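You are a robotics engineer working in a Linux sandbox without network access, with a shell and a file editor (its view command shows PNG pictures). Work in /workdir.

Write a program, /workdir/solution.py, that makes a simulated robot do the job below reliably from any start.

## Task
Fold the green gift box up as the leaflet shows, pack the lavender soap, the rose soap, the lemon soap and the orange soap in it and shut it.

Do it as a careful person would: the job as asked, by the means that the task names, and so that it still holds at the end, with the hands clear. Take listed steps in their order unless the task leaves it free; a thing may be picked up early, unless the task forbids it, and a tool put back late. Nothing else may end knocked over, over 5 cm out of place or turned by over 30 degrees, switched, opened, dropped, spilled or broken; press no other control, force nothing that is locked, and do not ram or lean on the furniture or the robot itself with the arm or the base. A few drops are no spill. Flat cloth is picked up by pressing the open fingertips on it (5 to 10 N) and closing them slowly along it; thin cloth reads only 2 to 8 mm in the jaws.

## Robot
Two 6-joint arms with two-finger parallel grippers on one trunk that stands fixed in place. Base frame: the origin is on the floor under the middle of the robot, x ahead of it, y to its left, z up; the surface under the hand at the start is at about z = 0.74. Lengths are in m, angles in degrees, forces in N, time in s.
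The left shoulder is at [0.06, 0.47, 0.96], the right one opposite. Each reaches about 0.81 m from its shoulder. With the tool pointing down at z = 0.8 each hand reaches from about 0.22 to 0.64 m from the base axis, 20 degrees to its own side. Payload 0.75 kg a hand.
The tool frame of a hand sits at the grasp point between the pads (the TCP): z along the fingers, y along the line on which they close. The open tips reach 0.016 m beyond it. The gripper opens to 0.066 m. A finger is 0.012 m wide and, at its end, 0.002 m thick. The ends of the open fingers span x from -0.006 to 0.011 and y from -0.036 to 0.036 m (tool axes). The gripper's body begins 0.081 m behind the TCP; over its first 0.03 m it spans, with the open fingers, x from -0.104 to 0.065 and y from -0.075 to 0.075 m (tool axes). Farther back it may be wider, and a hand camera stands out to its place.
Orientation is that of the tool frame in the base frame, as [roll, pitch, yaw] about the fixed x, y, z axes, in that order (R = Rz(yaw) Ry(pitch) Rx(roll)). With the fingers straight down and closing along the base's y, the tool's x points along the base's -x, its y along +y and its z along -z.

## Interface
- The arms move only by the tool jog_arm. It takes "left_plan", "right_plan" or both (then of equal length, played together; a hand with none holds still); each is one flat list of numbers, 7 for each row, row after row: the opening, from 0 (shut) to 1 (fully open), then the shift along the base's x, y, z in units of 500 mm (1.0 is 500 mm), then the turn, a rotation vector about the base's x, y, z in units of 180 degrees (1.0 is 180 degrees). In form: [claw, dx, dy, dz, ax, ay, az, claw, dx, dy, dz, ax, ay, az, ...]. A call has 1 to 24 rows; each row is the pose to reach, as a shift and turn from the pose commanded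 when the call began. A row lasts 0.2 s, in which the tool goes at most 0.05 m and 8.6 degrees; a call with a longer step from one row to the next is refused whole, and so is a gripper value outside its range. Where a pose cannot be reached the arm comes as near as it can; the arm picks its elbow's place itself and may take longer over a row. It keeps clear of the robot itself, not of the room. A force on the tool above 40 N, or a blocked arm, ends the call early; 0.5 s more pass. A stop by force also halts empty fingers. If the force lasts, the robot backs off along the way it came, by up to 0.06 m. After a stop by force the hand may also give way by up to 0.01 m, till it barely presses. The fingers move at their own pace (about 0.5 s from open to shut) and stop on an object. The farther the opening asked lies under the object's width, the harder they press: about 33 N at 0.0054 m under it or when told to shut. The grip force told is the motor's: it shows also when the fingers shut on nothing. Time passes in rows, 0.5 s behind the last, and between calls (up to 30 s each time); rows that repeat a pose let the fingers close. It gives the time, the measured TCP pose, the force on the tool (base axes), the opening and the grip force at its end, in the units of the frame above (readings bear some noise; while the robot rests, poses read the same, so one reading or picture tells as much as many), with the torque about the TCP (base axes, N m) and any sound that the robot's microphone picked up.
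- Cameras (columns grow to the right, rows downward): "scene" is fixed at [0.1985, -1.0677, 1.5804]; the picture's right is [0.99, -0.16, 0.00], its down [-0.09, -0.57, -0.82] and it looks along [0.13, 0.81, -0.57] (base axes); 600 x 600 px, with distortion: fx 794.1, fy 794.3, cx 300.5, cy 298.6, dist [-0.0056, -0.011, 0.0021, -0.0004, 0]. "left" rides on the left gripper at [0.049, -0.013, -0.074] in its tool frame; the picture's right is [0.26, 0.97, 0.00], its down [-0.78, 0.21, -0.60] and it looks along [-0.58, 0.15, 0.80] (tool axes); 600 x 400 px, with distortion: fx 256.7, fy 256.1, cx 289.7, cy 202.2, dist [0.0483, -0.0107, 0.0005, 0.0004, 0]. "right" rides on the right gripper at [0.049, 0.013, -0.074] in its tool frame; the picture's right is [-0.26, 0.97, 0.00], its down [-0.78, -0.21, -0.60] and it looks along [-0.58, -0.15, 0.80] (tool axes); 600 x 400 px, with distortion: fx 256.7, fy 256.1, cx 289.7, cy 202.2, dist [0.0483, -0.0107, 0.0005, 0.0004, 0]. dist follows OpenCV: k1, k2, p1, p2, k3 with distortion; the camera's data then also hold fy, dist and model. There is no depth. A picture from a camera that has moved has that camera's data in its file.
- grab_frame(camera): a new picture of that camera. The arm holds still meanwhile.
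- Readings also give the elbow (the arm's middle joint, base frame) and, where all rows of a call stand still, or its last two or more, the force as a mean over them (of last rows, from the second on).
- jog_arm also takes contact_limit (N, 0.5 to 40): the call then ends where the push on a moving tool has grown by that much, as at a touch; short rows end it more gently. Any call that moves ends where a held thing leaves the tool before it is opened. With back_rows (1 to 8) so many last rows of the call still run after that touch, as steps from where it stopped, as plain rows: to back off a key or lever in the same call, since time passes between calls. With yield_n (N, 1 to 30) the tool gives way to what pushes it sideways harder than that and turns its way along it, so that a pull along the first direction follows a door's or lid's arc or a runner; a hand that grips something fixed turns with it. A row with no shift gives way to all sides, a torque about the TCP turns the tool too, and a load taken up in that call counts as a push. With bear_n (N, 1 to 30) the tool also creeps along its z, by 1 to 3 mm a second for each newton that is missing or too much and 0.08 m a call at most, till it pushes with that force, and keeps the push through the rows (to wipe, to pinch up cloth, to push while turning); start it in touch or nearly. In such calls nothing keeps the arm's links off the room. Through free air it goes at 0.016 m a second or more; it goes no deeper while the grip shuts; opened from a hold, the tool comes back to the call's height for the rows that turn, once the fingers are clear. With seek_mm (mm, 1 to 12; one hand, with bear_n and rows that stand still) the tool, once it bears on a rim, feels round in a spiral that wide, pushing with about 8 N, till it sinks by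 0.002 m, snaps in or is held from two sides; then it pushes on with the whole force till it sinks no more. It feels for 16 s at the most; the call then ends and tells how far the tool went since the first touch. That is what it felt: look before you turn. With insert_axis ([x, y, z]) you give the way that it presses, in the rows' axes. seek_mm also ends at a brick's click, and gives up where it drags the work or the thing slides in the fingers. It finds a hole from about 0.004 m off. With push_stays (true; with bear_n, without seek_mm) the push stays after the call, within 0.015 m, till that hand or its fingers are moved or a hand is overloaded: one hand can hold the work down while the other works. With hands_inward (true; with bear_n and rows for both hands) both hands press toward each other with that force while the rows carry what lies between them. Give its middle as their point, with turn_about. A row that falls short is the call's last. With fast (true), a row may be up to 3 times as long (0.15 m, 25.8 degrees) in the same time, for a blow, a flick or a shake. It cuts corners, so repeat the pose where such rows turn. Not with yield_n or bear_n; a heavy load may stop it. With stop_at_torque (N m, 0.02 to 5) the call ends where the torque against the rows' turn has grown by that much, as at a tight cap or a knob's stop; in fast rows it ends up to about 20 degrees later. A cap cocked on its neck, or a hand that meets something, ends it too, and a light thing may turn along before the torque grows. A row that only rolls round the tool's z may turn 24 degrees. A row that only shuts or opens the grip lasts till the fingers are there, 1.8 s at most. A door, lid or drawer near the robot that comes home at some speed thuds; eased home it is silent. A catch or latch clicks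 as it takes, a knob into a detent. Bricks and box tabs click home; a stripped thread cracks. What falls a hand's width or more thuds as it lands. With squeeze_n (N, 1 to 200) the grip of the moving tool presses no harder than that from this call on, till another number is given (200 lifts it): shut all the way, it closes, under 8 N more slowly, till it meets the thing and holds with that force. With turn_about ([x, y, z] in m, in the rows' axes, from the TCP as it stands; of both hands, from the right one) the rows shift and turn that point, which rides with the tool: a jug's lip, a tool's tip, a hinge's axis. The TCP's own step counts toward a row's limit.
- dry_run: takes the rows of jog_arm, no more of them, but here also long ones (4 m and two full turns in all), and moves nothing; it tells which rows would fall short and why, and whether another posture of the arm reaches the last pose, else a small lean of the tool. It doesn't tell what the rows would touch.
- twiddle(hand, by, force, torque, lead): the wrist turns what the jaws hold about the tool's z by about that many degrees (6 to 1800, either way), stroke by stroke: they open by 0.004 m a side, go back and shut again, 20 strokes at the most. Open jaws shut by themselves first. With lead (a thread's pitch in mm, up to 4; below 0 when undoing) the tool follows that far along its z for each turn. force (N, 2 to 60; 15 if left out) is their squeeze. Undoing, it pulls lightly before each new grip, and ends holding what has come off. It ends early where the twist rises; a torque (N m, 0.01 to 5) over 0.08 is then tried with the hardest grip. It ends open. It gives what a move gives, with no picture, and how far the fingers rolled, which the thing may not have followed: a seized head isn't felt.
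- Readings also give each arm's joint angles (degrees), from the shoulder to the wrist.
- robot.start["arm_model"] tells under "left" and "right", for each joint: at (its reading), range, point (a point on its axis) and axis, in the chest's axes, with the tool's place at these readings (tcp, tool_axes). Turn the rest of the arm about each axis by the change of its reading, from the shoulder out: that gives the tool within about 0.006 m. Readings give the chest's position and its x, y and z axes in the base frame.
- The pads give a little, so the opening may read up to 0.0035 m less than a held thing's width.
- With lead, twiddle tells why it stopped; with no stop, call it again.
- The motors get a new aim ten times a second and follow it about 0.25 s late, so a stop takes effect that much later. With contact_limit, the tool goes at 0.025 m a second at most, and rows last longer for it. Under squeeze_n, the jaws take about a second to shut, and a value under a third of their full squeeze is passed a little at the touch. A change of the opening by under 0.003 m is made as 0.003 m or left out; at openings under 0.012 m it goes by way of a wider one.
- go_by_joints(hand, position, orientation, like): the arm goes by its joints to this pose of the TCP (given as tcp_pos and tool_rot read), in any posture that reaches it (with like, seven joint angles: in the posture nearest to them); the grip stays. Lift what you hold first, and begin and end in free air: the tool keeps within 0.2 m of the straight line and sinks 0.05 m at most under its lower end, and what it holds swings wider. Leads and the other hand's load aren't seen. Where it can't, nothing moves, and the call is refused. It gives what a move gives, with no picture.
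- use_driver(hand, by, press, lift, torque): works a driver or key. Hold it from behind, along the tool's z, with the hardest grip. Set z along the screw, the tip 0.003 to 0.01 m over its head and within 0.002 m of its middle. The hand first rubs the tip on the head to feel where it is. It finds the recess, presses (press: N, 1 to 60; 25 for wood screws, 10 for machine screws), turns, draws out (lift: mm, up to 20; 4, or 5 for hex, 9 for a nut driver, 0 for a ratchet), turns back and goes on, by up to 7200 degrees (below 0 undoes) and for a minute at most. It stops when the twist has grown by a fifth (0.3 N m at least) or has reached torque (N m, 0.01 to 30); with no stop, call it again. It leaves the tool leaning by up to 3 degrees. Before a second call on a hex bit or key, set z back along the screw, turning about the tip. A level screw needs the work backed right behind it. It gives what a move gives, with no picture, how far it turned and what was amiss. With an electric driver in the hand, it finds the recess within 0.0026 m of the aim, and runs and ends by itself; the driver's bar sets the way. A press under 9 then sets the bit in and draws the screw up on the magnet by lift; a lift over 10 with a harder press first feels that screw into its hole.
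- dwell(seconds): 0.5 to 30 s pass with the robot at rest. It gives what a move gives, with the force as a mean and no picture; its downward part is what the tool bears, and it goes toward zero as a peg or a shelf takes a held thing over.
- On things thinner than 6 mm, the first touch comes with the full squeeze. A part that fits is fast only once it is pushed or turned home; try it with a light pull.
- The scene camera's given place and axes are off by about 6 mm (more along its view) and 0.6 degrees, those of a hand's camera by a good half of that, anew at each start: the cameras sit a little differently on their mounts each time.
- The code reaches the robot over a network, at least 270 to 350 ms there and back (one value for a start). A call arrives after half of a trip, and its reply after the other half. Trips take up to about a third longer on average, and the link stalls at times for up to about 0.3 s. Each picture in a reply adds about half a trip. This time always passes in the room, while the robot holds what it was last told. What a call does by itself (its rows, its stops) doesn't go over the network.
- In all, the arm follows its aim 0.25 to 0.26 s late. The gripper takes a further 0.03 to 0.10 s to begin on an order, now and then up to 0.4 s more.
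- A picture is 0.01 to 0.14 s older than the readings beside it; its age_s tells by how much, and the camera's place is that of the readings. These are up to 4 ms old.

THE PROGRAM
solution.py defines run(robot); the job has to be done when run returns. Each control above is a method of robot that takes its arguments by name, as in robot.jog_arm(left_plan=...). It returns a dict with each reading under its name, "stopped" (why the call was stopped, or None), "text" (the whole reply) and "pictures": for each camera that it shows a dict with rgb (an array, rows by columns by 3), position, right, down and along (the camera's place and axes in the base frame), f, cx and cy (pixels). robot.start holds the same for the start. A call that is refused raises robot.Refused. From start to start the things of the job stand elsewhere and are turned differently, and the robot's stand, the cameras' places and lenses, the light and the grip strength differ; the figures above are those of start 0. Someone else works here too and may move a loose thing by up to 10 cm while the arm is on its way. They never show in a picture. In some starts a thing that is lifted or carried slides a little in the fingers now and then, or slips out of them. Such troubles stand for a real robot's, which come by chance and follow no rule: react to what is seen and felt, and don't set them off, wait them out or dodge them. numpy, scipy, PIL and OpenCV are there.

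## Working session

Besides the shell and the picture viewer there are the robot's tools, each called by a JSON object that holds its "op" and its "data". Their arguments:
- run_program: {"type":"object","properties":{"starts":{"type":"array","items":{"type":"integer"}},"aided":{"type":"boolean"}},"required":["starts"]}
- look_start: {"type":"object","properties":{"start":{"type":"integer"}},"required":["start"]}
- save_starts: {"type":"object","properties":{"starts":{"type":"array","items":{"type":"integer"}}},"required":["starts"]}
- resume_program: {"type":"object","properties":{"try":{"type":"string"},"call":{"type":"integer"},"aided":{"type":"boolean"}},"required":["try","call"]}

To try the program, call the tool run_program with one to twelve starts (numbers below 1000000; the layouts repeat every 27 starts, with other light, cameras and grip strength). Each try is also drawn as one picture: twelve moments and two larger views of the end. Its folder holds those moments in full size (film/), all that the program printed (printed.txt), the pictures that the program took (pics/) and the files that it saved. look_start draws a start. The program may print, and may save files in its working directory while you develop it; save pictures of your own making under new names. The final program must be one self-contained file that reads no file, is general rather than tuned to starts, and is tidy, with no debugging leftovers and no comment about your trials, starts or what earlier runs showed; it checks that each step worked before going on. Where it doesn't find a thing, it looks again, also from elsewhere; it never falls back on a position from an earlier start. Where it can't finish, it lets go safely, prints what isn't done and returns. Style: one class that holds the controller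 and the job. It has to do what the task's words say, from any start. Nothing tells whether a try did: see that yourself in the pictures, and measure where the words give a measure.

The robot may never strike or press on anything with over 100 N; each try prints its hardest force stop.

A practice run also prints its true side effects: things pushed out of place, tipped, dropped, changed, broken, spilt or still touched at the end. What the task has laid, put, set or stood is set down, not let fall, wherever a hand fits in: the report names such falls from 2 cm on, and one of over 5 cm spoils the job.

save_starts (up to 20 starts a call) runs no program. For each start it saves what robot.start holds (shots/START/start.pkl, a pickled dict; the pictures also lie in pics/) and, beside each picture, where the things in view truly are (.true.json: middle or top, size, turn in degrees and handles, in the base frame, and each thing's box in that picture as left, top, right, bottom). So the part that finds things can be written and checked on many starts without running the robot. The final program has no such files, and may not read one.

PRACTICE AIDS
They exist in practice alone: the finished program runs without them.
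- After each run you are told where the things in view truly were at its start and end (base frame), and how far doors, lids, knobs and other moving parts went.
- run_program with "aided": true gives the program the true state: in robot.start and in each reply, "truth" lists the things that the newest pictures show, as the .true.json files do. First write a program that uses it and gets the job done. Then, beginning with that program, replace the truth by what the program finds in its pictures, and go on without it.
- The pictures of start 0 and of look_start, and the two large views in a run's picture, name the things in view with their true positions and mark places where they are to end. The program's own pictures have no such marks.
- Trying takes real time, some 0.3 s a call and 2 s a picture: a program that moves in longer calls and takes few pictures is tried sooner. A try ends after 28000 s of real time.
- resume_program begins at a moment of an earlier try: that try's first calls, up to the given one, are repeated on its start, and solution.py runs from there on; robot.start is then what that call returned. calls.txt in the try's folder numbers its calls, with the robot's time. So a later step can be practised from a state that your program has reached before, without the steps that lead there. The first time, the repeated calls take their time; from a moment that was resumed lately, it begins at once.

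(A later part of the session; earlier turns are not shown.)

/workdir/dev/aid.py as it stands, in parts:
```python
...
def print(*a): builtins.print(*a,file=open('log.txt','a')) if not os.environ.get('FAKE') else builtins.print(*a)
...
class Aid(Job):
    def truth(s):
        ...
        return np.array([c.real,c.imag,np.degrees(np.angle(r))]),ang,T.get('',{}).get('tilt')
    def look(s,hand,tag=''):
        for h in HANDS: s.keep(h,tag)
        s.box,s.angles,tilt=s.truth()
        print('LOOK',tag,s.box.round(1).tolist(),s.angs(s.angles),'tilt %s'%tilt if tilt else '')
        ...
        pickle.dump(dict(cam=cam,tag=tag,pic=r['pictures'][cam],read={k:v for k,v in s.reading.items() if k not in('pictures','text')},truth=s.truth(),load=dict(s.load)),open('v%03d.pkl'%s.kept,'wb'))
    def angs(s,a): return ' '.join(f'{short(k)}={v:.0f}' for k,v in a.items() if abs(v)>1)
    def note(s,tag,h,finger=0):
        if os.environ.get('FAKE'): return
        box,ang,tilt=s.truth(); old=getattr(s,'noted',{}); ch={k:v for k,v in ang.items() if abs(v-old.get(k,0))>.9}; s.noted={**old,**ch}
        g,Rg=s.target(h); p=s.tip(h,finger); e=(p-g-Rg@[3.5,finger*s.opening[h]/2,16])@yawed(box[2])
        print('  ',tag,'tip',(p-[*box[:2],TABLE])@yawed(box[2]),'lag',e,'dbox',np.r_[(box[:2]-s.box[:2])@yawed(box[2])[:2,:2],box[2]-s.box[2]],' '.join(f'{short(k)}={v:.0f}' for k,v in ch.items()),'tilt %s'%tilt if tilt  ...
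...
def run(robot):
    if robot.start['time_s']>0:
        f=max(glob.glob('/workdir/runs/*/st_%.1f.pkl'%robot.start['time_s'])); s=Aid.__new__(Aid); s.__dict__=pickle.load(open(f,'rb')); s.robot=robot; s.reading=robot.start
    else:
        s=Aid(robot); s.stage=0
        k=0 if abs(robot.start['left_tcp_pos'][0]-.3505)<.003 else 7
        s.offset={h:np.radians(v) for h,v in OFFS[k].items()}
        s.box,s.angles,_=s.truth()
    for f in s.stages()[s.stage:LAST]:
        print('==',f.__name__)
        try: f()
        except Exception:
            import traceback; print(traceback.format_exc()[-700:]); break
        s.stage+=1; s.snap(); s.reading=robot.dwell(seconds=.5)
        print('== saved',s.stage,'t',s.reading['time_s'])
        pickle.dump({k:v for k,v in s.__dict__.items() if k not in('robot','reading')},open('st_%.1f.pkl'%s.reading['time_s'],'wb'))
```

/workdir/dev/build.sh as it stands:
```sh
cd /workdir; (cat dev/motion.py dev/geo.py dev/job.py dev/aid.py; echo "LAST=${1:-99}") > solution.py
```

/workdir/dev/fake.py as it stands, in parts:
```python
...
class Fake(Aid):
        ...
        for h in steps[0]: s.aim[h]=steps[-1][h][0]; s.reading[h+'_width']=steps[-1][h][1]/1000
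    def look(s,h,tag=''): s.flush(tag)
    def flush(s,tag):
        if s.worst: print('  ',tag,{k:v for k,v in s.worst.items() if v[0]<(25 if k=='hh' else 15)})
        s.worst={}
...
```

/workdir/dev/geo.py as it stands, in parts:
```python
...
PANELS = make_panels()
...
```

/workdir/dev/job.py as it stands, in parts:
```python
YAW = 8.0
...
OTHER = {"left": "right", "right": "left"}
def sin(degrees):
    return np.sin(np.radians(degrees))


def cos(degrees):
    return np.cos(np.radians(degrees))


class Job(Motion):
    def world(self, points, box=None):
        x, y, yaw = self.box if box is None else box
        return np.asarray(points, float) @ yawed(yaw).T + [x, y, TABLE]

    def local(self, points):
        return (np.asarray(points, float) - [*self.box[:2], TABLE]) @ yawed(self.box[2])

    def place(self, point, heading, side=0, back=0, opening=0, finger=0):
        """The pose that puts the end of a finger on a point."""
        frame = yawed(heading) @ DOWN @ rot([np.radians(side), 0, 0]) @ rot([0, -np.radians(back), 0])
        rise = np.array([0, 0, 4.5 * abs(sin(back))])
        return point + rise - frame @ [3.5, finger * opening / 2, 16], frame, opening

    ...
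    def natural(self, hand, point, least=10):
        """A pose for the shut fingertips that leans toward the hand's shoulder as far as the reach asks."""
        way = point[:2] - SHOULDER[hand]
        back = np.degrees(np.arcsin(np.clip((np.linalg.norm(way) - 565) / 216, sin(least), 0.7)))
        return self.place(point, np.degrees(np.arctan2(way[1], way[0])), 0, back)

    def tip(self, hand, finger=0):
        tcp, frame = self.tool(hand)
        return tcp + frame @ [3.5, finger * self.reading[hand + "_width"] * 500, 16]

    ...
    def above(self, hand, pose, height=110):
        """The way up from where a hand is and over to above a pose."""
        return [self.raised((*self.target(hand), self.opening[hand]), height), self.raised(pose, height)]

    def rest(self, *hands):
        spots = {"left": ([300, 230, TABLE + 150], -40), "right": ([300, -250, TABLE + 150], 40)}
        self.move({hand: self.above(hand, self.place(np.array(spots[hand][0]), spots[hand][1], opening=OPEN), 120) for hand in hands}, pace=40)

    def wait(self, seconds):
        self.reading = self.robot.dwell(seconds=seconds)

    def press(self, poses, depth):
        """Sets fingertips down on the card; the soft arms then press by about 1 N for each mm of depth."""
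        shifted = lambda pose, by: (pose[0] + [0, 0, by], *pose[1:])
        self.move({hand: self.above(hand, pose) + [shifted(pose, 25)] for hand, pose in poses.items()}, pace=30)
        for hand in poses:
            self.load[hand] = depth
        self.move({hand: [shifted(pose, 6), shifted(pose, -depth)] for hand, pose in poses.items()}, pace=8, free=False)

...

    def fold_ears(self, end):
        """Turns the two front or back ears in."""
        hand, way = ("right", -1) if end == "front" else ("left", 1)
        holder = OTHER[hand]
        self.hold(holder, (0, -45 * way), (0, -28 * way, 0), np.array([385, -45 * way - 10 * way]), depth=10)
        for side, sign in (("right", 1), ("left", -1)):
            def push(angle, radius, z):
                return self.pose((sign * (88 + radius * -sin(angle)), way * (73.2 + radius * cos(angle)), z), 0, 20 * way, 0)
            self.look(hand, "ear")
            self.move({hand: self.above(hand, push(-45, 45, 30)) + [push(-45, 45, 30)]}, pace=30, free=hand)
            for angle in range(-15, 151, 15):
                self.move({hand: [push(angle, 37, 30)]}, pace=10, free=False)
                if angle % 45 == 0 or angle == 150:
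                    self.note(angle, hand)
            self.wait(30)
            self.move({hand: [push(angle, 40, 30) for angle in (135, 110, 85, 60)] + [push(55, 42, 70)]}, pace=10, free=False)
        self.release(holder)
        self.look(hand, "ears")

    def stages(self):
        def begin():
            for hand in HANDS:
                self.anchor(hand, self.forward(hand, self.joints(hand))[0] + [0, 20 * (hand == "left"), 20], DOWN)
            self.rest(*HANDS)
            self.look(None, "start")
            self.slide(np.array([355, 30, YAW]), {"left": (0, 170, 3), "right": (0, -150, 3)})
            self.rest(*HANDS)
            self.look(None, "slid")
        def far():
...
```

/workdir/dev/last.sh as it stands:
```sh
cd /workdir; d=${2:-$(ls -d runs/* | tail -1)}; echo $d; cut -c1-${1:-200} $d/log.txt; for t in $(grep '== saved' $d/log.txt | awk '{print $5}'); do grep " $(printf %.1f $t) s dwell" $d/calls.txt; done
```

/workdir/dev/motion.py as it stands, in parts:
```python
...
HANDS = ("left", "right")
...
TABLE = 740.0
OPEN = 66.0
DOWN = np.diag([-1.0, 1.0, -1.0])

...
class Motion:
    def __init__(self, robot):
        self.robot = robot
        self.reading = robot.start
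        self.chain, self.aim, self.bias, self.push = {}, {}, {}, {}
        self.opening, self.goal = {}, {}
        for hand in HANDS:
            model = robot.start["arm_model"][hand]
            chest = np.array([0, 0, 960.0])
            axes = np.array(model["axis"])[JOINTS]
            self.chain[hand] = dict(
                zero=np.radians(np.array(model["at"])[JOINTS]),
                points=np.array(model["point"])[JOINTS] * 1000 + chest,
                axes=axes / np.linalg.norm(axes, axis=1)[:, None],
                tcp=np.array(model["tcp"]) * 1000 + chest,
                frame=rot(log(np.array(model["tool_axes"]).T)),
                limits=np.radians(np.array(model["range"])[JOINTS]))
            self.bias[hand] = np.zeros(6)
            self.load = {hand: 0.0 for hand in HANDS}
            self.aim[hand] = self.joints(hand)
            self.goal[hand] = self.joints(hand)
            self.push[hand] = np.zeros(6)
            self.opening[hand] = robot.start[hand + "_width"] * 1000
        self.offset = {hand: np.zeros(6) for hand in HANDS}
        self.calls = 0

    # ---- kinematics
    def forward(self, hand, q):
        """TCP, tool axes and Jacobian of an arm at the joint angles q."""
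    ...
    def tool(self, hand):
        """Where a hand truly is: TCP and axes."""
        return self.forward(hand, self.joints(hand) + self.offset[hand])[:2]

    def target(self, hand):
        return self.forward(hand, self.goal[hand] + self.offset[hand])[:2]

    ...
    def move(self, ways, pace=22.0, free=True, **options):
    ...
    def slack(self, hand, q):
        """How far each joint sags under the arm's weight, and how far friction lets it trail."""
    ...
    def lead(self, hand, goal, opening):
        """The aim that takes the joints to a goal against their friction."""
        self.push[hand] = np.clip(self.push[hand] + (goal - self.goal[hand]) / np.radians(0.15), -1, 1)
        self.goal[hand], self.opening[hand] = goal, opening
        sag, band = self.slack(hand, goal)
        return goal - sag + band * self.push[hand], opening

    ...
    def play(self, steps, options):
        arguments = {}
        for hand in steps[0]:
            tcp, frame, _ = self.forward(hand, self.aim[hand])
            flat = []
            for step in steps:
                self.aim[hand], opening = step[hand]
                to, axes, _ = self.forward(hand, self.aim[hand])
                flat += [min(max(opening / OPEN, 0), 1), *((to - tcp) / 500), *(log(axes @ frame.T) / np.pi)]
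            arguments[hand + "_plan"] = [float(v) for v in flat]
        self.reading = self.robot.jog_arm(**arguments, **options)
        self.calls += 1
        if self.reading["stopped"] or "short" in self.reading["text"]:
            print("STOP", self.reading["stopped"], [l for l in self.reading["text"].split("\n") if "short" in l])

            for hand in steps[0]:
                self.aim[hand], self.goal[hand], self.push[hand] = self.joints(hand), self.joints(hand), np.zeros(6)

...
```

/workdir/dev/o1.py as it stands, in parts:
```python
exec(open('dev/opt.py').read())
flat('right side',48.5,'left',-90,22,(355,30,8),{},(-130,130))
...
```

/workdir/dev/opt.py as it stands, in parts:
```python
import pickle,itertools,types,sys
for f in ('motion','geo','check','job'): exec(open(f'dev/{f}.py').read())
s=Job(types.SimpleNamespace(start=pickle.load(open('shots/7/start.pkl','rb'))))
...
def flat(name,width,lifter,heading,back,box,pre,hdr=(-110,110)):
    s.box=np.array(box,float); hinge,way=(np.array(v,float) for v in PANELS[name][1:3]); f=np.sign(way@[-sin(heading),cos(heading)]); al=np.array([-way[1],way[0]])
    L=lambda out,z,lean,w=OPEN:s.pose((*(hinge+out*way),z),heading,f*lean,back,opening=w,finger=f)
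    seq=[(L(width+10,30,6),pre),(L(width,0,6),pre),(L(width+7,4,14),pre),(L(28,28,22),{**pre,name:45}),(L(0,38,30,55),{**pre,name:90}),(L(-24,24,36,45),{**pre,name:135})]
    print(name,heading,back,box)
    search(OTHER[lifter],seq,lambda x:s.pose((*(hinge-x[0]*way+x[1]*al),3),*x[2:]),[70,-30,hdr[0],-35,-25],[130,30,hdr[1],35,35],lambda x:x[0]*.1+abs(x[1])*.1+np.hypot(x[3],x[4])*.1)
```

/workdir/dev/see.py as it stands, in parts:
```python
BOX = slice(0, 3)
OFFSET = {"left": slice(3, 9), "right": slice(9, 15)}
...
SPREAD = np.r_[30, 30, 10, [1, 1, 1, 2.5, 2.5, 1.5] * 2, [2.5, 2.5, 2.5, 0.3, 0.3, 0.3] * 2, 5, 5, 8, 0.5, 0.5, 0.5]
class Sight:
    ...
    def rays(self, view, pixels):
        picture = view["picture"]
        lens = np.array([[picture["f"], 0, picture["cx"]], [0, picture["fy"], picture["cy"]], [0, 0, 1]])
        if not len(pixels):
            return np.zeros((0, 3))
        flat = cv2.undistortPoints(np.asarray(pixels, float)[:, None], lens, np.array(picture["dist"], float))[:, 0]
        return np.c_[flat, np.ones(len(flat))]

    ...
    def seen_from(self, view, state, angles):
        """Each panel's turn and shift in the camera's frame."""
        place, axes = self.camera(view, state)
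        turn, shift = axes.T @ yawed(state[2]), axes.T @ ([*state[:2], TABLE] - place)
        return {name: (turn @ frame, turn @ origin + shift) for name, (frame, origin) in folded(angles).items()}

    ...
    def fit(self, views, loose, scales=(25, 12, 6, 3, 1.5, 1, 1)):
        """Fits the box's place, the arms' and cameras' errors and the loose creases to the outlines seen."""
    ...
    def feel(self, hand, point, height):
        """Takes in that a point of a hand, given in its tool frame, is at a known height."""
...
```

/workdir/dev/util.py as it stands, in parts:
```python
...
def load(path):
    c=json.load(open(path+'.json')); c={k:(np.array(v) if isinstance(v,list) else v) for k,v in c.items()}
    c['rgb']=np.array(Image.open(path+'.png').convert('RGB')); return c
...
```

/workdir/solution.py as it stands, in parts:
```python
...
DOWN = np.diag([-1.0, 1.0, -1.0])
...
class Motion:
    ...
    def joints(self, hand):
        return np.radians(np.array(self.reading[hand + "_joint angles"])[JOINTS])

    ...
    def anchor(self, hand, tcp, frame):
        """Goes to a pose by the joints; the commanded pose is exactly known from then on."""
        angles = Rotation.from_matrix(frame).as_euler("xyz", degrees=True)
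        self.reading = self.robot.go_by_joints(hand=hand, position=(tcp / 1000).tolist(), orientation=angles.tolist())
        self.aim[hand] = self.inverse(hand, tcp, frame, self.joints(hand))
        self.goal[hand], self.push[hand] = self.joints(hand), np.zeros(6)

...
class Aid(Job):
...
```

```bash
cd /workdir
cat >> dev/see.py <<'E'

    def misfit(self, views, state, angles):
        """The share of the card's pixels that a state and crease angles do not explain."""
        wrong = total = 1
        for view in views:
            y, x = np.nonzero((view["green"] | view["bare"])[::5, ::5])
            green = view["green"][y * 5, x * 5]
            covered = self.covered(self.seen_from(view, state, angles), self.rays(view, np.c_[x, y] * 5))
            wrong, total = wrong + np.sum(green != covered), total + np.sum(green | covered)
        return wrong / total

    def grab(self, camera):
        return self.digest(camera, self.robot.grab_frame(camera=camera)["pictures"][camera])

    def look(self, cameras, guesses=({},), spread=12, moved=8):
        """Finds the box anew, and the creases named in the guesses, starting from each guess in turn."""
        views = [self.grab(camera) for camera in cameras]
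        self.doubt[BOX, BOX] += np.diag([moved, moved, moved / 4]) ** 2
        self.doubt[3:15, 3:15] += np.eye(12) * 0.05 ** 2
        before, results = self.angles, []
        for guess in guesses:
            self.angles = {**before, **guess}
            state, doubt, angles, agreed = self.fit(views, dict.fromkeys(guess, spread))
            results.append((self.misfit(views, state, {**before, **angles}), state, doubt, {**before, **angles}, agreed))
        self.wrong, self.state, self.doubt, self.angles, self.agreed = min(results, key=lambda result: result[0])
E
python3 - <<'E'
s=open('dev/motion.py').read()
s=s.replace("""        self.offset = {hand: np.zeros(6) for hand in HANDS}
        self.calls = 0
""","""        self.state, self.doubt, self.angles = np.zeros(len(SPREAD)), np.diag(SPREAD ** 2), {}

    @property
    def box(self):
        return self.state[BOX]

    def offset(self, hand):
        return np.radians(self.state[OFFSET[hand]])
""").replace("self.offset[hand]","self.offset(hand)").replace("        self.calls += 1\n","")
s=s.replace("""        return goal - sag + band * self.push[hand], opening""","""        bend = np.radians(self.forward(hand, goal)[2][2] * self.load[hand] / 1000 / STIFFNESS)
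        return goal - sag - bend + band * self.push[hand], opening""")
s=s.replace("DOWN = np","STIFFNESS = np.array([3, 6, 7, 0.9, 2.4, 0.3])\nDOWN = np")
s=s.replace("""            print("STOP", self.reading["stopped"], [l for l in self.reading["text"].split("\\n") if "short" in l])\n""","""            print("STOP", (self.reading["stopped"] or "")[:90], [l[:200] for l in self.reading["text"].split("\\n") if "short" in l])""")
open('dev/motion.py','w').write(s)

s=open('dev/job.py').read()
a=s.index("    def press("); b=s.index("    def fold_ears")
s=s[:a]+'''    def press(self, poses, force):
        """Sets fingertips down on the card and presses on it."""
        self.move({hand: self.above(hand, pose) + [self.shifted(pose, 25)] for hand, pose in poses.items()}, pace=30)
        self.move({hand: [pose] for hand, pose in poses.items()}, pace=7, free=False)
        self.bear(force, *poses)
        for hand in poses:
            self.touch(hand, 3)

    def shifted(self, pose, height):
        return (pose[0] + [0, 0, height], *pose[1:])

    def bear(self, force, *hands):
        self.load.update(dict.fromkeys(hands, force))
        self.move({hand: [(*self.target(hand), self.opening[hand])] * 2 for hand in hands}, free=False)

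    def touch(self, hand, height):
        """Takes in that the lowest corner of a hand's fingers rests on a surface."""
        half, frame = self.reading[hand + "_width"] * 500, self.tool(hand)[1]
        corners = np.array([(x, sign * (half + 2), 16) for x in (-1, 8) for sign in (1, -1)])
        self.feel(hand, corners[np.argmin(corners @ frame[2])], TABLE + height)

    def release(self, *hands):
        self.load.update(dict.fromkeys(hands, 0))
        poses = {hand: (*self.tool(hand), self.opening[hand]) for hand in hands}
        self.move({hand: [self.shifted(pose, by) for by in (3, 12, 40)] for hand, pose in poses.items()}, pace=10, free=False)

    def slide(self, goal, spots):
        """Slides the box to a pose under both hands' fingertips."""
        start = self.box.copy()
        self.press({hand: self.natural(hand, self.world(spot)) for hand, spot in spots.items()}, 8)
        count = int(np.abs((goal - start) * [1, 1, 3]).max() / 12) + 1
        boxes = [start + (goal - start) * k / count for k in range(1, count + 1)]
        self.move({hand: [self.natural(hand, self.world(spot, box)) for box in boxes] for hand, spot in spots.items()}, free=False)
        self.box[:] = goal
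        self.release(*spots)

    def hold(self, hand, spot, lean, at=None, force=16):
        """Pins the box under a hand, and first draws it along so that the pinned spot comes to a place."""
        self.press({hand: self.pose((*spot, 3), *lean)}, force if at is None else 8)
        if at is not None:
            start = self.tip(hand)[:2] - self.box[:2]
            self.box[:2] += at - self.world((*spot, 0))[:2]
            self.move({hand: [self.pose((*spot, 3), *lean)]}, pace=12, free=False)
            self.box[:2] = self.tip(hand)[:2] - start
            self.move({hand: [self.pose((*spot, 3), *lean)]}, pace=12, free=False)
            self.bear(force, hand)

    def fold_up(self, name, width, lifter, heading, back, holder_lean, at, most=195, seconds=30):
        """Lifts a panel off the table and folds it over while the other hand pins its neighbour."""
        hinge, way = (np.array(vector, float) for vector in PANELS[name][1:3])
        finger = np.sign(way @ [-sin(heading), cos(heading)])
        spot = hinge - 103 * way

        def lift(out, z, lean, opening=OPEN):
            return self.pose((*(hinge + out * way), z), heading, finger * lean, back, opening=opening, finger=finger)

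        holder = OTHER[lifter]
        self.hold(holder, spot, holder_lean, at)
        self.move({lifter: self.above(lifter, lift(width + 10, 50, 6)) + [lift(width + 10, 50, 6)]}, pace=30)
        self.look([lifter])
        self.move({lifter: [lift(width + 8, 8, 6)]}, pace=12, free=lifter)
        self.move({lifter: [lift(width + 4, -2, 6), lift(width - 10, -3, 6), lift(width - 24, -2, 6)]}, pace=8, free=False)
        self.note("preload", lifter, finger)
        for angle in (10, 20, 30, 40):
            self.move({lifter: [lift((width - 26) * cos(angle), (width - 12) * sin(angle) - 1, 6 + angle / 4)]}, pace=4, free=False)
            self.note(angle, lifter, finger)
        self.move({lifter: [lift(width, 20, 14), lift(width + 9, 16, 14), lift(width + 8, 10, 14)]}, pace=10, free=False)
        self.look([lifter], [{name: 6}])
        low = [(width + 5, -2), (width - 13, -2), (width - 22, 3), (width - 30, 9), (width - 38, 14), (3, 0.42 * width), (-6, 0.46 * width)]
        for (out, z), lean in zip(low, (14, 15, 17, 20, 23, 26, 29)):
            self.move({lifter: [lift(out, z, lean)]}, pace=6, free=False)
            self.note((out, round(z)), lifter, finger)
        radius = 0.62 * width
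        arc = [lift(radius * cos(angle), 1.5 + radius * sin(angle), min(36, angle / 4), max(45, 100 - angle / 3)) for angle in range(120, most + 1, 15)]
        for pose in arc:
            self.move({lifter: [pose]}, pace=8, free=False)
            self.note("arc", lifter, finger)
        if seconds:
            self.wait(seconds)
        self.move({lifter: arc[::-1] + [lift(0, radius + 5, 26), lift(22, width - 5, 20), lift(25, width + 30, 14)]}, pace=10, free=False)
        self.release(holder)
        self.look([lifter], [{name: angle} for angle in (80, 45, 10)])

'''+s[b:]
s=s.replace("class Job(Motion)","class Job(Motion, Sight)").replace("depth=10)","force=12)")
s=s.replace('self.look(hand, "ear")\n            self.move({hand: self.above(hand, push(-45, 45, 30)) + [push(-45, 45, 30)]}, pace=30, free=hand)','self.move({hand: self.above(hand, push(-45, 45, 80))}, pace=30, free=hand)\n            self.look([hand])\n            self.move({hand: [push(-45, 45, 30)]}, free=hand)')
s=s.replace("push(55, 42, 70)]}, pace=10, free=False)",'push(55, 42, 70)]}, pace=10, free=False)\n            self.angles[f"{side} {end} ear"] = 80').replace('self.look(hand, "ears")','self.look([hand])')
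s=s.replace('''            self.look(None, "start")
            self.slide(np.array([355, 30, YAW]), {"left": (0, 170, 3), "right": (0, -150, 3)})
            self.rest(*HANDS)
            self.look(None, "slid")''','''            self.look(HANDS)
            goal = np.array([355, 30, YAW])
            for _ in range(3):
                self.slide(goal, {"left": (0, 170, 3), "right": (0, -150, 3)})
                self.rest(*HANDS)
                self.look(HANDS, moved=15)
                if (np.abs(self.box - goal) < [10, 10, 3]).all():
                    break''')
open('dev/job.py','w').write(s)

s=open('dev/aid.py').read()
a=s.index("    def look("); b=s.index("    def angs(")
s=s[:a]+'''    def look(s,cams,guesses=({},),**k):
        pre=(s.state.copy(),s.doubt.copy(),dict(s.angles)); s.pics=[]
        Job.look(s,cams,guesses,**k)
        box,ang,tilt=s.truth(); s.kept=getattr(s,'kept',0)+1
        pickle.dump(dict(cams=cams,pics=s.pics,guesses=guesses,k=k,pre=pre,read={k:v for k,v in s.reading.items() if k not in('pictures','text')},truth=(box,ang,tilt)),open('v%03d.pkl'%s.kept,'wb')); s.pics=[]
        print('LOOK',s.kept,s.box,'err',s.box-box,'n',s.agreed,'wrong %.2f'%s.wrong,'est',s.angs({k:s.angles[k] for k in guesses[0]}),'| true',s.angs(ang),'tilt %s'%tilt if tilt else '')
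    def digest(s,cam,pic):
        s.pics=getattr(s,'pics',[])[-3:]+[pic]; return Job.digest(s,cam,pic)
'''+s[b:]
a=s.index("        k=0 if abs"); b=s.index("    for f in s.stages()")
s=s[:a]+"        s.state[BOX]=s.truth()[0]\n"+s[b:]
open('dev/aid.py','w').write(s)
s=open('dev/fake.py').read()
s=s.replace("'geo','check'","'geo','see','check'").replace("def look(s,h,tag=''): s.flush(tag)","def look(s,h,g=({},),**k): s.angles.update(g[0]); s.flush('look')\n    def touch(s,*a): pass").replace("s.box=np.array","s.box[:]=np.array")
open('dev/fake.py','w').write(s)
s=open('dev/opt.py').read().replace("'geo','check'","'geo','see','check'").replace("s.box=np","s.box[:]=np"); open('dev/opt.py','w').write(s)
E
sed -i 's#dev/geo.py dev/job.py#dev/geo.py dev/see.py dev/job.py#' dev/build.sh; python3 dev/fake.py | tail -8; sh dev/build.sh
```

```text
== ears
   look {}
   look {}
   look {}
   look {}
   look {}
   look {'lplat': (7, 151)}
   end {}
```

{"op": "run_program", "data": {"starts": [7], "aided": true}}

```text
start 7: the program ran to its end; ended at 233 s after 106 calls; force stops 0; side effects: wr gift is still touched; picture: runs/027_start7/film.png
truly, at the start (base frame, m): green gift box middle [0.328, 0.01, 0.741], turned -23.0 degrees; lavender soap middle [0.302, -0.336, 0.749], turned -40.0 degrees; green gift box inside top [0.329, 0.012, 0.743], turned -23.0 degrees; rose soap middle [0.541, -0.19, 0.749], turned -144.0 degrees; lemon soap middle [0.372, -0.245, 0.749], turned -47.0 degrees; orange soap middle [0.435, -0.343, 0.749], turned -50.0 degrees; green gift box left side middle [0.227, 0.054, 0.741], turned to 0.0 degrees (shut 90.0, open 0.0); green gift box front wall middle [0.288, -0.082, 0.741], turned to -0.0 degrees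 (shut 90.0, open 0.0); green gift box wall top middle [0.278, -0.108, 0.741], turned to -0.0 degrees (shut 90.0, open 0.0); green gift box back wall middle [0.368, 0.103, 0.741], turned to -0.0 degrees (shut 90.0, open 0.0); green gift box inner wall middle [0.267, -0.132, 0.741], turned to 0.0 degrees (shut 90.0, open 0.0); green gift box right side middle [0.43, -0.034, 0.741], turned to 0.0 degrees (shut 90.0, open 0.0); green gift box left back ear middle [0.267, 0.146, 0.741], turned to 0.0 degrees (shut 90.0, open 0.0); green gift box right front ear middle [0.389, -0.128, 0.741], turned to -0.0 degrees (shut 90.0, open 0.0); green gift box right back ear middle [0.47, 0.058, 0.741], turned to 0.0 degrees (shut 90.0, open 0.0); green gift box lid middle [0.406, 0.19, 0.741], turned to 0.0 degrees (shut 90.0, open 0.0)
truly, at the end (base frame, m): green gift box middle [0.424, 0.016, 0.741], turned 13.0 degrees; lavender soap middle [0.302, -0.336, 0.749], turned -40.0 degrees; green gift box inside top [0.424, 0.018, 0.743], turned 13.0 degrees; rose soap middle [0.541, -0.19, 0.749], turned -144.0 degrees; lemon soap middle [0.372, -0.245, 0.749], turned -47.0 degrees; orange soap middle [0.435, -0.343, 0.749], turned -50.0 degrees; green gift box back wall middle [0.401, 0.114, 0.741], turned to 0.0 degrees (shut 90.0, open 0.0); green gift box left back ear middle [0.294, 0.088, 0.742], turned to 0.0 degrees (shut 90.0, open 0.0); green gift box left side middle [0.317, -0.01, 0.742], turned to 0.0 degrees (shut 90.0, open 0.0); green gift box right back ear middle [0.509, 0.139, 0.742], turned to 0.0 degrees (shut 90.0, open 0.0); green gift box right side middle [0.532, 0.041, 0.742], turned to 1.4 degrees (shut 90.0, open 0.0); green gift box lid middle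 [0.379, 0.207, 0.741], turned to -0.0 degrees (shut 90.0, open 0.0); green gift box front wall middle [0.447, -0.082, 0.742], turned to 0.0 degrees (shut 90.0, open 0.0); green gift box left lid wing middle [0.281, 0.187, 0.742], turned to 0.0 degrees (shut 90.0, open 0.0); green gift box left front ear middle [0.34, -0.109, 0.742], turned to 0.0 degrees (shut 90.0, open 0.0); green gift box wall top middle [0.454, -0.109, 0.742], turned to -0.0 degrees (shut 90.0, open 0.0)
truly, parts that move: green gift box left side turns from 90 (shut) to 0 (open) degrees: 0 at the start, 0 to 14.7 on the way, 0 at the end; green gift box front wall turns from 90 (shut) to 0 (open) degrees: -0 at the start, -0 to 0.2 on the way, 0 at the end; green gift box wall top turns from 90 (shut) to 0 (open) degrees: -0 at the start, -0 to -0 on the way, -0 at the end; green gift box back wall turns from 90 (shut) to 0 (open) degrees: -0 at the start, -0 to -0 on the way, 0 at the end; green gift box inner wall turns from 90 (shut) to 0 (open) degrees: 0 at the start, 0 to 0 on the way, 0 at the end; green gift box right side turns from 90 (shut) to 0 (open) degrees: 0 at the start, 0 to 14 on the way, 1.4 at the end; green gift box left back ear turns from 90 (shut) to 0 (open) degrees: 0 at the start, 0 to 0 on the way, 0 at the end; green gift box right front ear turns from 90 (shut) to 0 (open) degrees: -0 at the start, -0.1 to 0.3 on the way, -0.1 at the end
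```

```bash
cd /workdir; sh dev/last.sh 170
```

```text
runs/027_start7
== begin
LOOK 1 [328.  12. -23.] err [-0.  2.  0.] n 533 wrong 0.10 est  | true  
LOOK 2 [338.  27.  -4.] err [-0.  3.  0.] n 519 wrong 0.09 est  | true  
LOOK 3 [345.  28.   2.] err [0. 3. 1.] n 491 wrong 0.10 est  | true  
LOOK 4 [349.  28.   5.] err [1. 3. 0.] n 476 wrong 0.10 est  | true  
== saved 1 t 47.2
== far
LOOK 5 [350.  25.   6.] err [ 1. -2.  1.] n 231 wrong 0.07 est  | true  
   preload tip [133.   0.   6.] lag [16.  6.  6.] dbox [-6.  4.  1.] rs=4 
   10 tip [132.  -0.  13.] lag [16.  7.  6.] dbox [-7.  5.  1.] rs=13 
   20 tip [117.  -5.  14.] lag [2. 1. 1.] dbox [-7.  5.  1.] rs=0 
   30 tip [113.  -6.  18.] lag [ 0.  1. -1.] dbox [-7.  5.  1.]  
   40 tip [110.  -7.  24.] lag [-0. -0. -1.] dbox [-7.  5.  1.]  
LOOK 6 [343.  27.   7.] err [-0. -1.  1.] n 228 wrong 0.10 est  | true  
   (53.5, -2) tip [142.  -1.   3.] lag [ 2. -1.  3.] dbox [ 0.  1. -1.]  
   (35.5, -2) tip [131.  -1.   5.] lag [10. -0.  5.] dbox [ 0.  2. -0.] rs=3 
   (26.5, 3) tip [131.  -0.  10.] lag [14.  4.  5.] dbox [-4.  4.  1.] rs=9 
   (18.5, 9) tip [131.  -0.  15.] lag [18.  6.  5.] dbox [-8.  5.  1.] rs=14 
   (10.5, 14) tip [108.  -8.  22.] lag [ 2. -1.  6.] dbox [-9.  5.  1.] rs=1 
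   (3, 20) tip [100. -10.  30.] lag [ 2. -3.  8.] dbox [-9.  5.  1.]  
   (-6, 22) tip [90. -7. 25.] lag [ 0. -0.  1.] dbox [-9.  5.  1.]  
   arc tip [79. -7. 31.] lag [-1.  0.  1.] dbox [-9.  5.  1.]  
   arc tip [73. -6. 25.] lag [-1.  1.  1.] dbox [-9.  5.  1.]  
   arc tip [69. -6. 19.] lag [-0.  1.  1.] dbox [-9.  5.  1.]  
   arc tip [69. -7. 12.] lag [ 3. -1.  1.] dbox [-9.  5.  1.]  
   arc tip [68. -7.  6.] lag [ 2. -1.  3.] dbox [-9.  5.  1.]  
   arc tip [68. -8.  6.] lag [ 2. -3. 10.] dbox [-8.  4.  1.]  
LOOK 7 [336.  29.   8.] err [ 1. -1.  1.] n 255 wrong 0.10 est  | true  
== saved 2 t 131.7
== near
LOOK 8 [402.  17.  13.] err [1. 2. 1.] n 246 wrong 0.04 est  | true  
   preload tip [-133.    2.    1.] lag [-14.   6.   2.] dbox [ 8.  2. -1.]  
   10 tip [-133.    3.    3.] lag [-11.   3.  -4.] dbox [14.  1.  0.] ls=2 
   20 tip [-133.    4.    6.] lag [-11.   3.  -7.] dbox [15.  0.  0.] ls=6 
   30 tip [-132.    3.   12.] lag [-11.   3.  -7.] dbox [15.  0.  0.] ls=11 
   40 tip [-131.    3.   15.] lag [-12.   1.  -9.] dbox [16.  0.  1.] ls=15 
LOOK 9 [419.  23.  15.] err [1. 2. 1.] n 253 wrong 0.03 est  | true  
   (53.5, -2) tip [-140.    1.    2.] lag [-2.  1.  2.] dbox [-2. -2. -1.] ls=0 
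   (35.5, -2) tip [-133.    3.    2.] lag [-12.   4.   2.] dbox [-1. -1. -1.]  
   (26.5, 3) tip [-133.    4.    3.] lag [-12.   5.  -2.] dbox [ 8. -0. -1.] ls=1 
   (18.5, 9) tip [-133.    4.    3.] lag [-12.   3.  -7.] dbox [16. -2. -0.]  
   (10.5, 14) tip [-134.    4.    6.] lag [-14.   3. -10.] dbox [23. -1. -0.] ls=4 
   (3, 20) tip [-123.    2.   19.] lag [-3.  0. -3.] dbox [30. -1. -0.] ls=0 
   (-6, 22) tip [-113.    1.   23.] lag [-2.  0. -1.] dbox [30. -1. -0.]  
   arc tip [-100.    3.   30.] lag [1. 1. 1.] dbox [30. -2.  0.]  
   arc tip [-95.   1.  24.] lag [-0. -1. -1.] dbox [30. -2.  0.]  
   arc tip [-91.   2.  17.] lag [-1. -0. -1.] dbox [30. -2.  0.]  
   arc tip [-88.   3.  11.] lag [-1.  1. -0.] dbox [29. -2. -0.]  
   arc tip [-86.   2.   4.] lag [-0.  0.  1.] dbox [29. -2. -0.]  
   arc tip [-86.   3.   5.] lag [ 3.  3. 10.] dbox [31. -1. -1.]  
LOOK 10 [427.  29.  13.] err [-22.  -1.  -1.] n 127 wrong 0.06 est ls=59 | true rs=1 
== saved 3 t 222.4
== ears
File "solution.py", line 636, in run
    try: f()
         ~^^
  File "solution.py", line 590, in ears
    self.fold_ears("front")
    ~~~~~~~~~~~~~~^^^^^^^^^
  File "solution.py", line 557, in fold_ears
    self.move({hand: self.above(hand, push(-45, 45, 80))}, pace=30, free=hand)
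    ~~~~~~~~~^^^^^^^^^^^^^^^^^^^^^^^^^^^^^^^^^^^^^^^^^^^^^^^^^^^^^^^^^^^^^^^^^
  File "solution.py", line 117, in move
    plans = {hand: self.trace(hand, way, pace) for hand, way in ways.items()}
                   ~~~~~~~~~~^^^^^^^^^^^^^^^^^
  File "solution.py", line 111, in trace
    raise RuntimeError(f"the {hand} hand does not reach {to.round()}")
RuntimeError: the right hand does not reach [544. -66. 850.]

31 47.2 s dwell
64 131.7 s dwell
100 222.4 s dwell
```

```bash
cd /workdir; ls runs/*/k.txt; cat > dev/k2.py <<'E'
import pickle,types,sys,glob,json
for f in ('motion','geo','see'): exec(open(f'dev/{f}.py').read())
np.set_printoptions(precision=2,suppress=True,linewidth=200)
s=Motion(types.SimpleNamespace(start=pickle.load(open('shots/7/start.pkl','rb'))))
for f in sorted(glob.glob('runs/*/k.txt'))[-3:]:
  D=[json.loads(l) for l in open(f)]
  for h in HANDS:
    X=[];Y=[]
    for d in D:
        if d['h']!=h: continue
        q=np.array(d['q']); _,R,J=s.forward(h,q); tau=J[:3].T@d['F']/1000+J[3:].T@d['T']
        sag,_=s.slack(h,q); X.append(np.degrees(q-sag-np.array(d['aim']))); Y.append(tau)
    X=np.array(X);Y=np.array(Y); o=[]
    for j in range(6):
        A=np.c_[X[:,j],np.ones(len(X))]; c=np.linalg.lstsq(A,Y[:,j],rcond=None)[0]; o.append((*c,np.std(Y[:,j]-A@c),np.std(Y[:,j])))
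    print(f,h,len(X)); print(np.array(o).T)
E
python3 dev/k2.py
```

```text
runs/018_start7/k.txt
runs/019_start7/k.txt
runs/020_start7/k.txt
runs/018_start7/k.txt left 33
[[ 2.7   2.52  4.23  0.13  1.38  0.02]
 [-0.18  2.27  0.37 -0.02  0.57  0.06]
 [ 0.39  1.69  0.63  0.15  0.7   0.09]
 [ 1.08  2.85  1.85  0.17  0.83  0.09]]
runs/018_start7/k.txt right 33
[[ 3.02  1.16  2.53  1.14 -0.52  0.21]
 [ 0.01  2.93 -0.2   0.04  1.25 -0.  ]
 [ 0.59  3.48  2.3   0.25  1.79  0.07]
 [ 2.71  3.74  2.82  1.11  1.82  0.13]]
runs/019_start7/k.txt left 46
[[ 2.86  2.68  6.2   0.11  3.14 -0.12]
 [-0.2   1.12 -0.38 -0.04  0.07 -0.09]
 [ 0.37  2.35  1.15  0.08  1.26  0.08]
 [ 0.97  3.15  3.34  0.12  1.51  0.1 ]]
runs/019_start7/k.txt right 46
[[ 3.03  0.26  3.27  1.04 -3.    0.14]
 [-0.03 -0.55 -0.7  -0.07 -0.84 -0.01]
 [ 0.63  3.14  2.13  0.19  1.98  0.07]
 [ 2.59  3.16  3.51  0.89  2.55  0.08]]
runs/020_start7/k.txt left 22
[[-0.43  0.58  2.79  0.21 -1.26  0.06]
 [ 0.06  0.47  0.67  0.02  0.03  0.03]
 [ 0.16  0.34  0.33  0.09  0.26  0.03]
 [ 0.16  0.48  0.66  0.09  0.36  0.03]]
runs/020_start7/k.txt right 22
[[ 1.78  2.07  4.39  0.6  -2.08  0.21]
 [-0.08  3.06 -1.32 -0.06  0.58 -0.02]
 [ 0.41  3.89  2.7   0.3   2.4   0.08]
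 [ 0.69  5.28  4.51  0.33  2.5   0.1 ]]
```

```bash
cd /workdir; cat > dev/cal.py <<'E'
def stages(s):
    def cal():
        for hand in HANDS:
            s.anchor(hand, s.forward(hand, s.joints(hand))[0] + [0, 20 * (hand == "left"), 20], DOWN)
        s.rest(*HANDS); s.look(HANDS); s.look(HANDS)
        rng=np.random.default_rng(0); D=[]
        for h,p,hd,sd,bk in (('right',(490,-90,740),0,-15,10),('right',(545,-280,740),0,0,0),('right',(380,-150,740),60,15,0),('left',(470,-40,740),-50,0,25)):
            P=lambda r:s.place(np.array(p,float),hd+r[0],sd+r[1],bk+r[2])
            s.press({h:P([0,0,0])},14); s.doubt[3:15,3:15]+=np.eye(12)*.04; s.touch(h,0)
            for k in range(36):
                if k%3==0: d=np.r_[rng.uniform(-10,10,2),rng.uniform(-3,1)]
                t,R,w=P(rng.uniform(-5,5,3)); q0=s.joints(h)
                s.move({h:[(t+d,R,w)]},free=False)
                D.append(dict(h=h,q0=q0,q=s.joints(h),aim=s.aim[h],F=s.reading[h+'_wrist_force'],T=s.reading[h+'_ft_torque'],tip=s.tip(h),stop=s.reading['stopped']))
            s.release(h); s.rest(h); pickle.dump(D,open('k.pkl','wb'))
    return [cal]
Aid.stages=stages
E
sh dev/build.sh; cat dev/cal.py >> solution.py
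```

```text
(no output)
```

{"op": "run_program", "data": {"starts": [7], "aided": true}}

```text
start 7: the program ran to its end; ended at 226 s after 173 calls; force stops 0; side effects: none; picture: runs/028_start7/film.png
truly, at the start (base frame, m): green gift box middle [0.328, 0.01, 0.741], turned -23.0 degrees; lavender soap middle [0.302, -0.336, 0.749], turned -40.0 degrees; green gift box inside top [0.329, 0.012, 0.743], turned -23.0 degrees; rose soap middle [0.541, -0.19, 0.749], turned -144.0 degrees; lemon soap middle [0.372, -0.245, 0.749], turned -47.0 degrees; orange soap middle [0.435, -0.343, 0.749], turned -50.0 degrees; green gift box left side middle [0.227, 0.054, 0.741], turned to 0.0 degrees (shut 90.0, open 0.0); green gift box front wall middle [0.288, -0.082, 0.741], turned to -0.0 degrees (shut 90.0, open 0.0); green gift box wall top middle [0.278, -0.108, 0.741], turned to -0.0 degrees (shut 90.0, open 0.0); green gift box back wall middle [0.368, 0.103, 0.741], turned to -0.0 degrees (shut 90.0, open 0.0); green gift box inner wall middle [0.267, -0.132, 0.741], turned to 0.0 degrees (shut 90.0, open 0.0); green gift box right side middle [0.43, -0.034, 0.741], turned to 0.0 degrees (shut 90.0, open 0.0); green gift box left back ear middle [0.267, 0.146, 0.741], turned to 0.0 degrees (shut 90.0, open 0.0); green gift box right front ear middle [0.389, -0.128, 0.741], turned to -0.0 degrees (shut 90.0, open 0.0); green gift box right back ear middle [0.47, 0.058, 0.741], turned to 0.0 degrees (shut 90.0, open 0.0); green gift box lid middle [0.406, 0.19, 0.741], turned to 0.0 degrees (shut 90.0, open 0.0)
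truly, at the end (base frame, m): green gift box middle [0.33, 0.01, 0.742], turned -24.0 degrees; lavender soap middle [0.302, -0.336, 0.749], turned -40.0 degrees; green gift box inside top [0.331, 0.011, 0.743], turned -24.0 degrees; rose soap middle [0.541, -0.19, 0.749], turned -144.0 degrees; lemon soap middle [0.372, -0.245, 0.749], turned -47.0 degrees; orange soap middle [0.435, -0.343, 0.749], turned -50.0 degrees; green gift box left lid wing middle [0.32, 0.233, 0.742], turned to 0.0 degrees (shut 90.0, open 0.0); green gift box left back ear middle [0.27, 0.146, 0.742], turned to 0.0 degrees (shut 90.0, open 0.0); green gift box lid middle [0.41, 0.189, 0.742], turned to 0.0 degrees (shut 90.0, open 0.0); green gift box inner wall middle [0.267, -0.132, 0.742], turned to -0.0 degrees (shut 90.0, open 0.0); green gift box back wall middle [0.371, 0.102, 0.742], turned to -0.0 degrees (shut 90.0, open 0.0); green gift box lid flap middle [0.448, 0.272, 0.742], turned to 0.0 degrees (shut 90.0, open 0.0); green gift box wall top middle [0.278, -0.107, 0.742], turned to -0.0 degrees (shut 90.0, open 0.0); green gift box right front ear middle [0.389, -0.129, 0.742], turned to 0.0 degrees (shut 90.0, open 0.0); green gift box front wall middle [0.289, -0.082, 0.742], turned to 0.0 degrees (shut 90.0, open 0.0); green gift box left side middle [0.229, 0.055, 0.742], turned to 0.0 degrees (shut 90.0, open 0.0)
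truly, parts that move: green gift box left side turns from 90 (shut) to 0 (open) degrees: 0 at the start, 0 to 0 on the way, 0 at the end; green gift box front wall turns from 90 (shut) to 0 (open) degrees: -0 at the start, -0 to -0 on the way, 0 at the end; green gift box wall top turns from 90 (shut) to 0 (open) degrees: -0 at the start, -0 to -0 on the way, -0 at the end; green gift box back wall turns from 90 (shut) to 0 (open) degrees: -0 at the start, -0 to -0 on the way, -0 at the end; green gift box inner wall turns from 90 (shut) to 0 (open) degrees: 0 at the start, 0 to 0 on the way, -0 at the end; green gift box right side turns from 90 (shut) to 0 (open) degrees: 0 at the start, 0 to 0 on the way, -0 at the end; green gift box left back ear turns from 90 (shut) to 0 (open) degrees: 0 at the start, 0 to 0 on the way, 0 at the end; green gift box right front ear turns from 90 (shut) to 0 (open) degrees: -0 at the start, -0.1 to -0 on the way, 0 at the end
```

```bash
cd /workdir; sh dev/last.sh 170; cat > dev/k2.py <<'E'
import pickle,types,sys,glob,json
from scipy.optimize import least_squares
for f in ('motion','geo','see'): exec(open(f'dev/{f}.py').read())
np.set_printoptions(precision=2,suppress=True,linewidth=200)
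s=Motion(types.SimpleNamespace(start=pickle.load(open('shots/7/start.pkl','rb'))))
D=pickle.load(open(sorted(glob.glob('runs/*/k.pkl'))[-1],'rb')); S=[]
for d in D:
    if d['stop']: continue
    h=d['h']; q=d['q']; _,R,J=s.forward(h,q); s.load[h]=14; sag,band=s.slack(h,q)
    Jt=(J[:3]+np.cross(J[3:].T,R@[3.5,0,16]).T)/1000
    dq=np.degrees(q-d['q0']); S.append((Jt,np.degrees(q-sag-d['aim']),np.sign(dq)*(abs(dq)>.2),np.degrees(band),np.array(d['F']),np.array(d['T']),J))
def res(x,out=False):
    k=np.r_[3,x[:2],1.0,x[2:4]]; r=[];Fs=[]
    for Jt,dl,sg,band,F,T,J in S:
        w=1/(np.array([.06,.15,.1,.06,.06,.06])+(sg==0)*band); y=(dl+sg*band*x[4:10])*w; A=Jt.T/k[:,None]*w[:,None]
        f=np.linalg.lstsq(A,y,rcond=None)[0]; r.append(y-A@f); Fs.append(f)
    return (np.array(r),np.array(Fs)) if out else np.ravel(r)
x=least_squares(res,[6,7,2.4,.3]+[1]*6,loss='soft_l1').x; print(len(S),x); r,Fs=res(x,True); print(r.std(0))
for i in range(0,len(S),9): print(Fs[i],S[i][4],S[i][1])
E
python3 dev/k2.py
```

```text
runs/028_start7
== cal
LOOK 1 [328.  12. -23.] err [-0.  2.  0.] n 533 wrong 0.10 est  | true  
LOOK 2 [328.  12. -23.] err [-1.  2.  0.] n 531 wrong 0.10 est  | true  
== saved 1 t 226.0
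173 226.0 s dwell
144 [2.84 6.47 0.86 0.1  1.35 1.44 1.45 2.03 0.64 1.95]
[1.85 1.23 3.64 2.74 0.47 4.82]
[-7.55 -3.22 14.3 ] [-1.4  0.9 13.4] [ 0.23 -1.16 -0.97  0.65  1.05 -0.39]
[-0.78 -4.77  8.32] [-16.8 -17.9  18.8] [-0.68 -2.66  0.73 -0.27  0.19 -0.27]
[-1.01 -9.52 11.52] [-18.5 -19.8  21.6] [-0.76 -2.83  0.54 -0.09  0.63 -0.43]
[1.47 0.08 7.02] [-2.5 -4.1  8. ] [-0.25 -2.28  0.    0.01 -0.76 -0.11]
[-1.62 -5.46 11.59] [ 3.1 -3.6 12. ] [-1.13 -0.93 -0.56 -0.4   0.96  0.25]
[-1.7   1.64  7.85] [-18.3  -4.7  15.4] [ 0.58 -2.47  0.34  0.2   0.25 -0.21]
[-0.43 -0.9   6.11] [-21.1  -9.2  14.5] [-0.44 -2.62  1.21  0.19  0.18 -0.21]
[-2.08 -0.6   7.79] [-24.6  -9.4  17.3] [-0.11 -2.75  1.13  0.23  0.62 -0.21]
[-0.31  3.8   8.61] [-4.6 -2.1  9.8] [ 0.69 -2.18  0.24 -0.42 -0.88 -0.28]
[-1.75 -0.49 11.85] [4.6 8.1 7.4] [ 0.42 -0.58 -1.18 -0.65  0.66  0.37]
[-2.89  2.84  7.86] [-9.3 -4.3 12.8] [ 0.92 -2.2   0.22  0.07 -0.17 -0.37]
[-2.7   0.76 11.22] [ 4.  10.2  5.4] [ 0.76 -0.46 -1.12 -0.5   0.19  0.44]
[-2.17  1.2   7.13] [-10.9   9.6   9.6] [ 0.59 -2.5   0.09  0.33 -0.32  0.37]
[-1.68  1.75  9.16] [ 12.7 -16.5   5. ] [ 0.43 -0.44 -2.09 -0.44 -0.13  0.39]
[ 0.05  6.99 10.85] [ 15.9 -10.7   5.1] [-1.3  -0.84 -1.58  0.12 -0.09 -0.75]
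[-3.19  3.55  8.82] [-16.7  19.5  15.3] [ 0.36 -2.86  0.35 -0.26  0.14  0.09]
```

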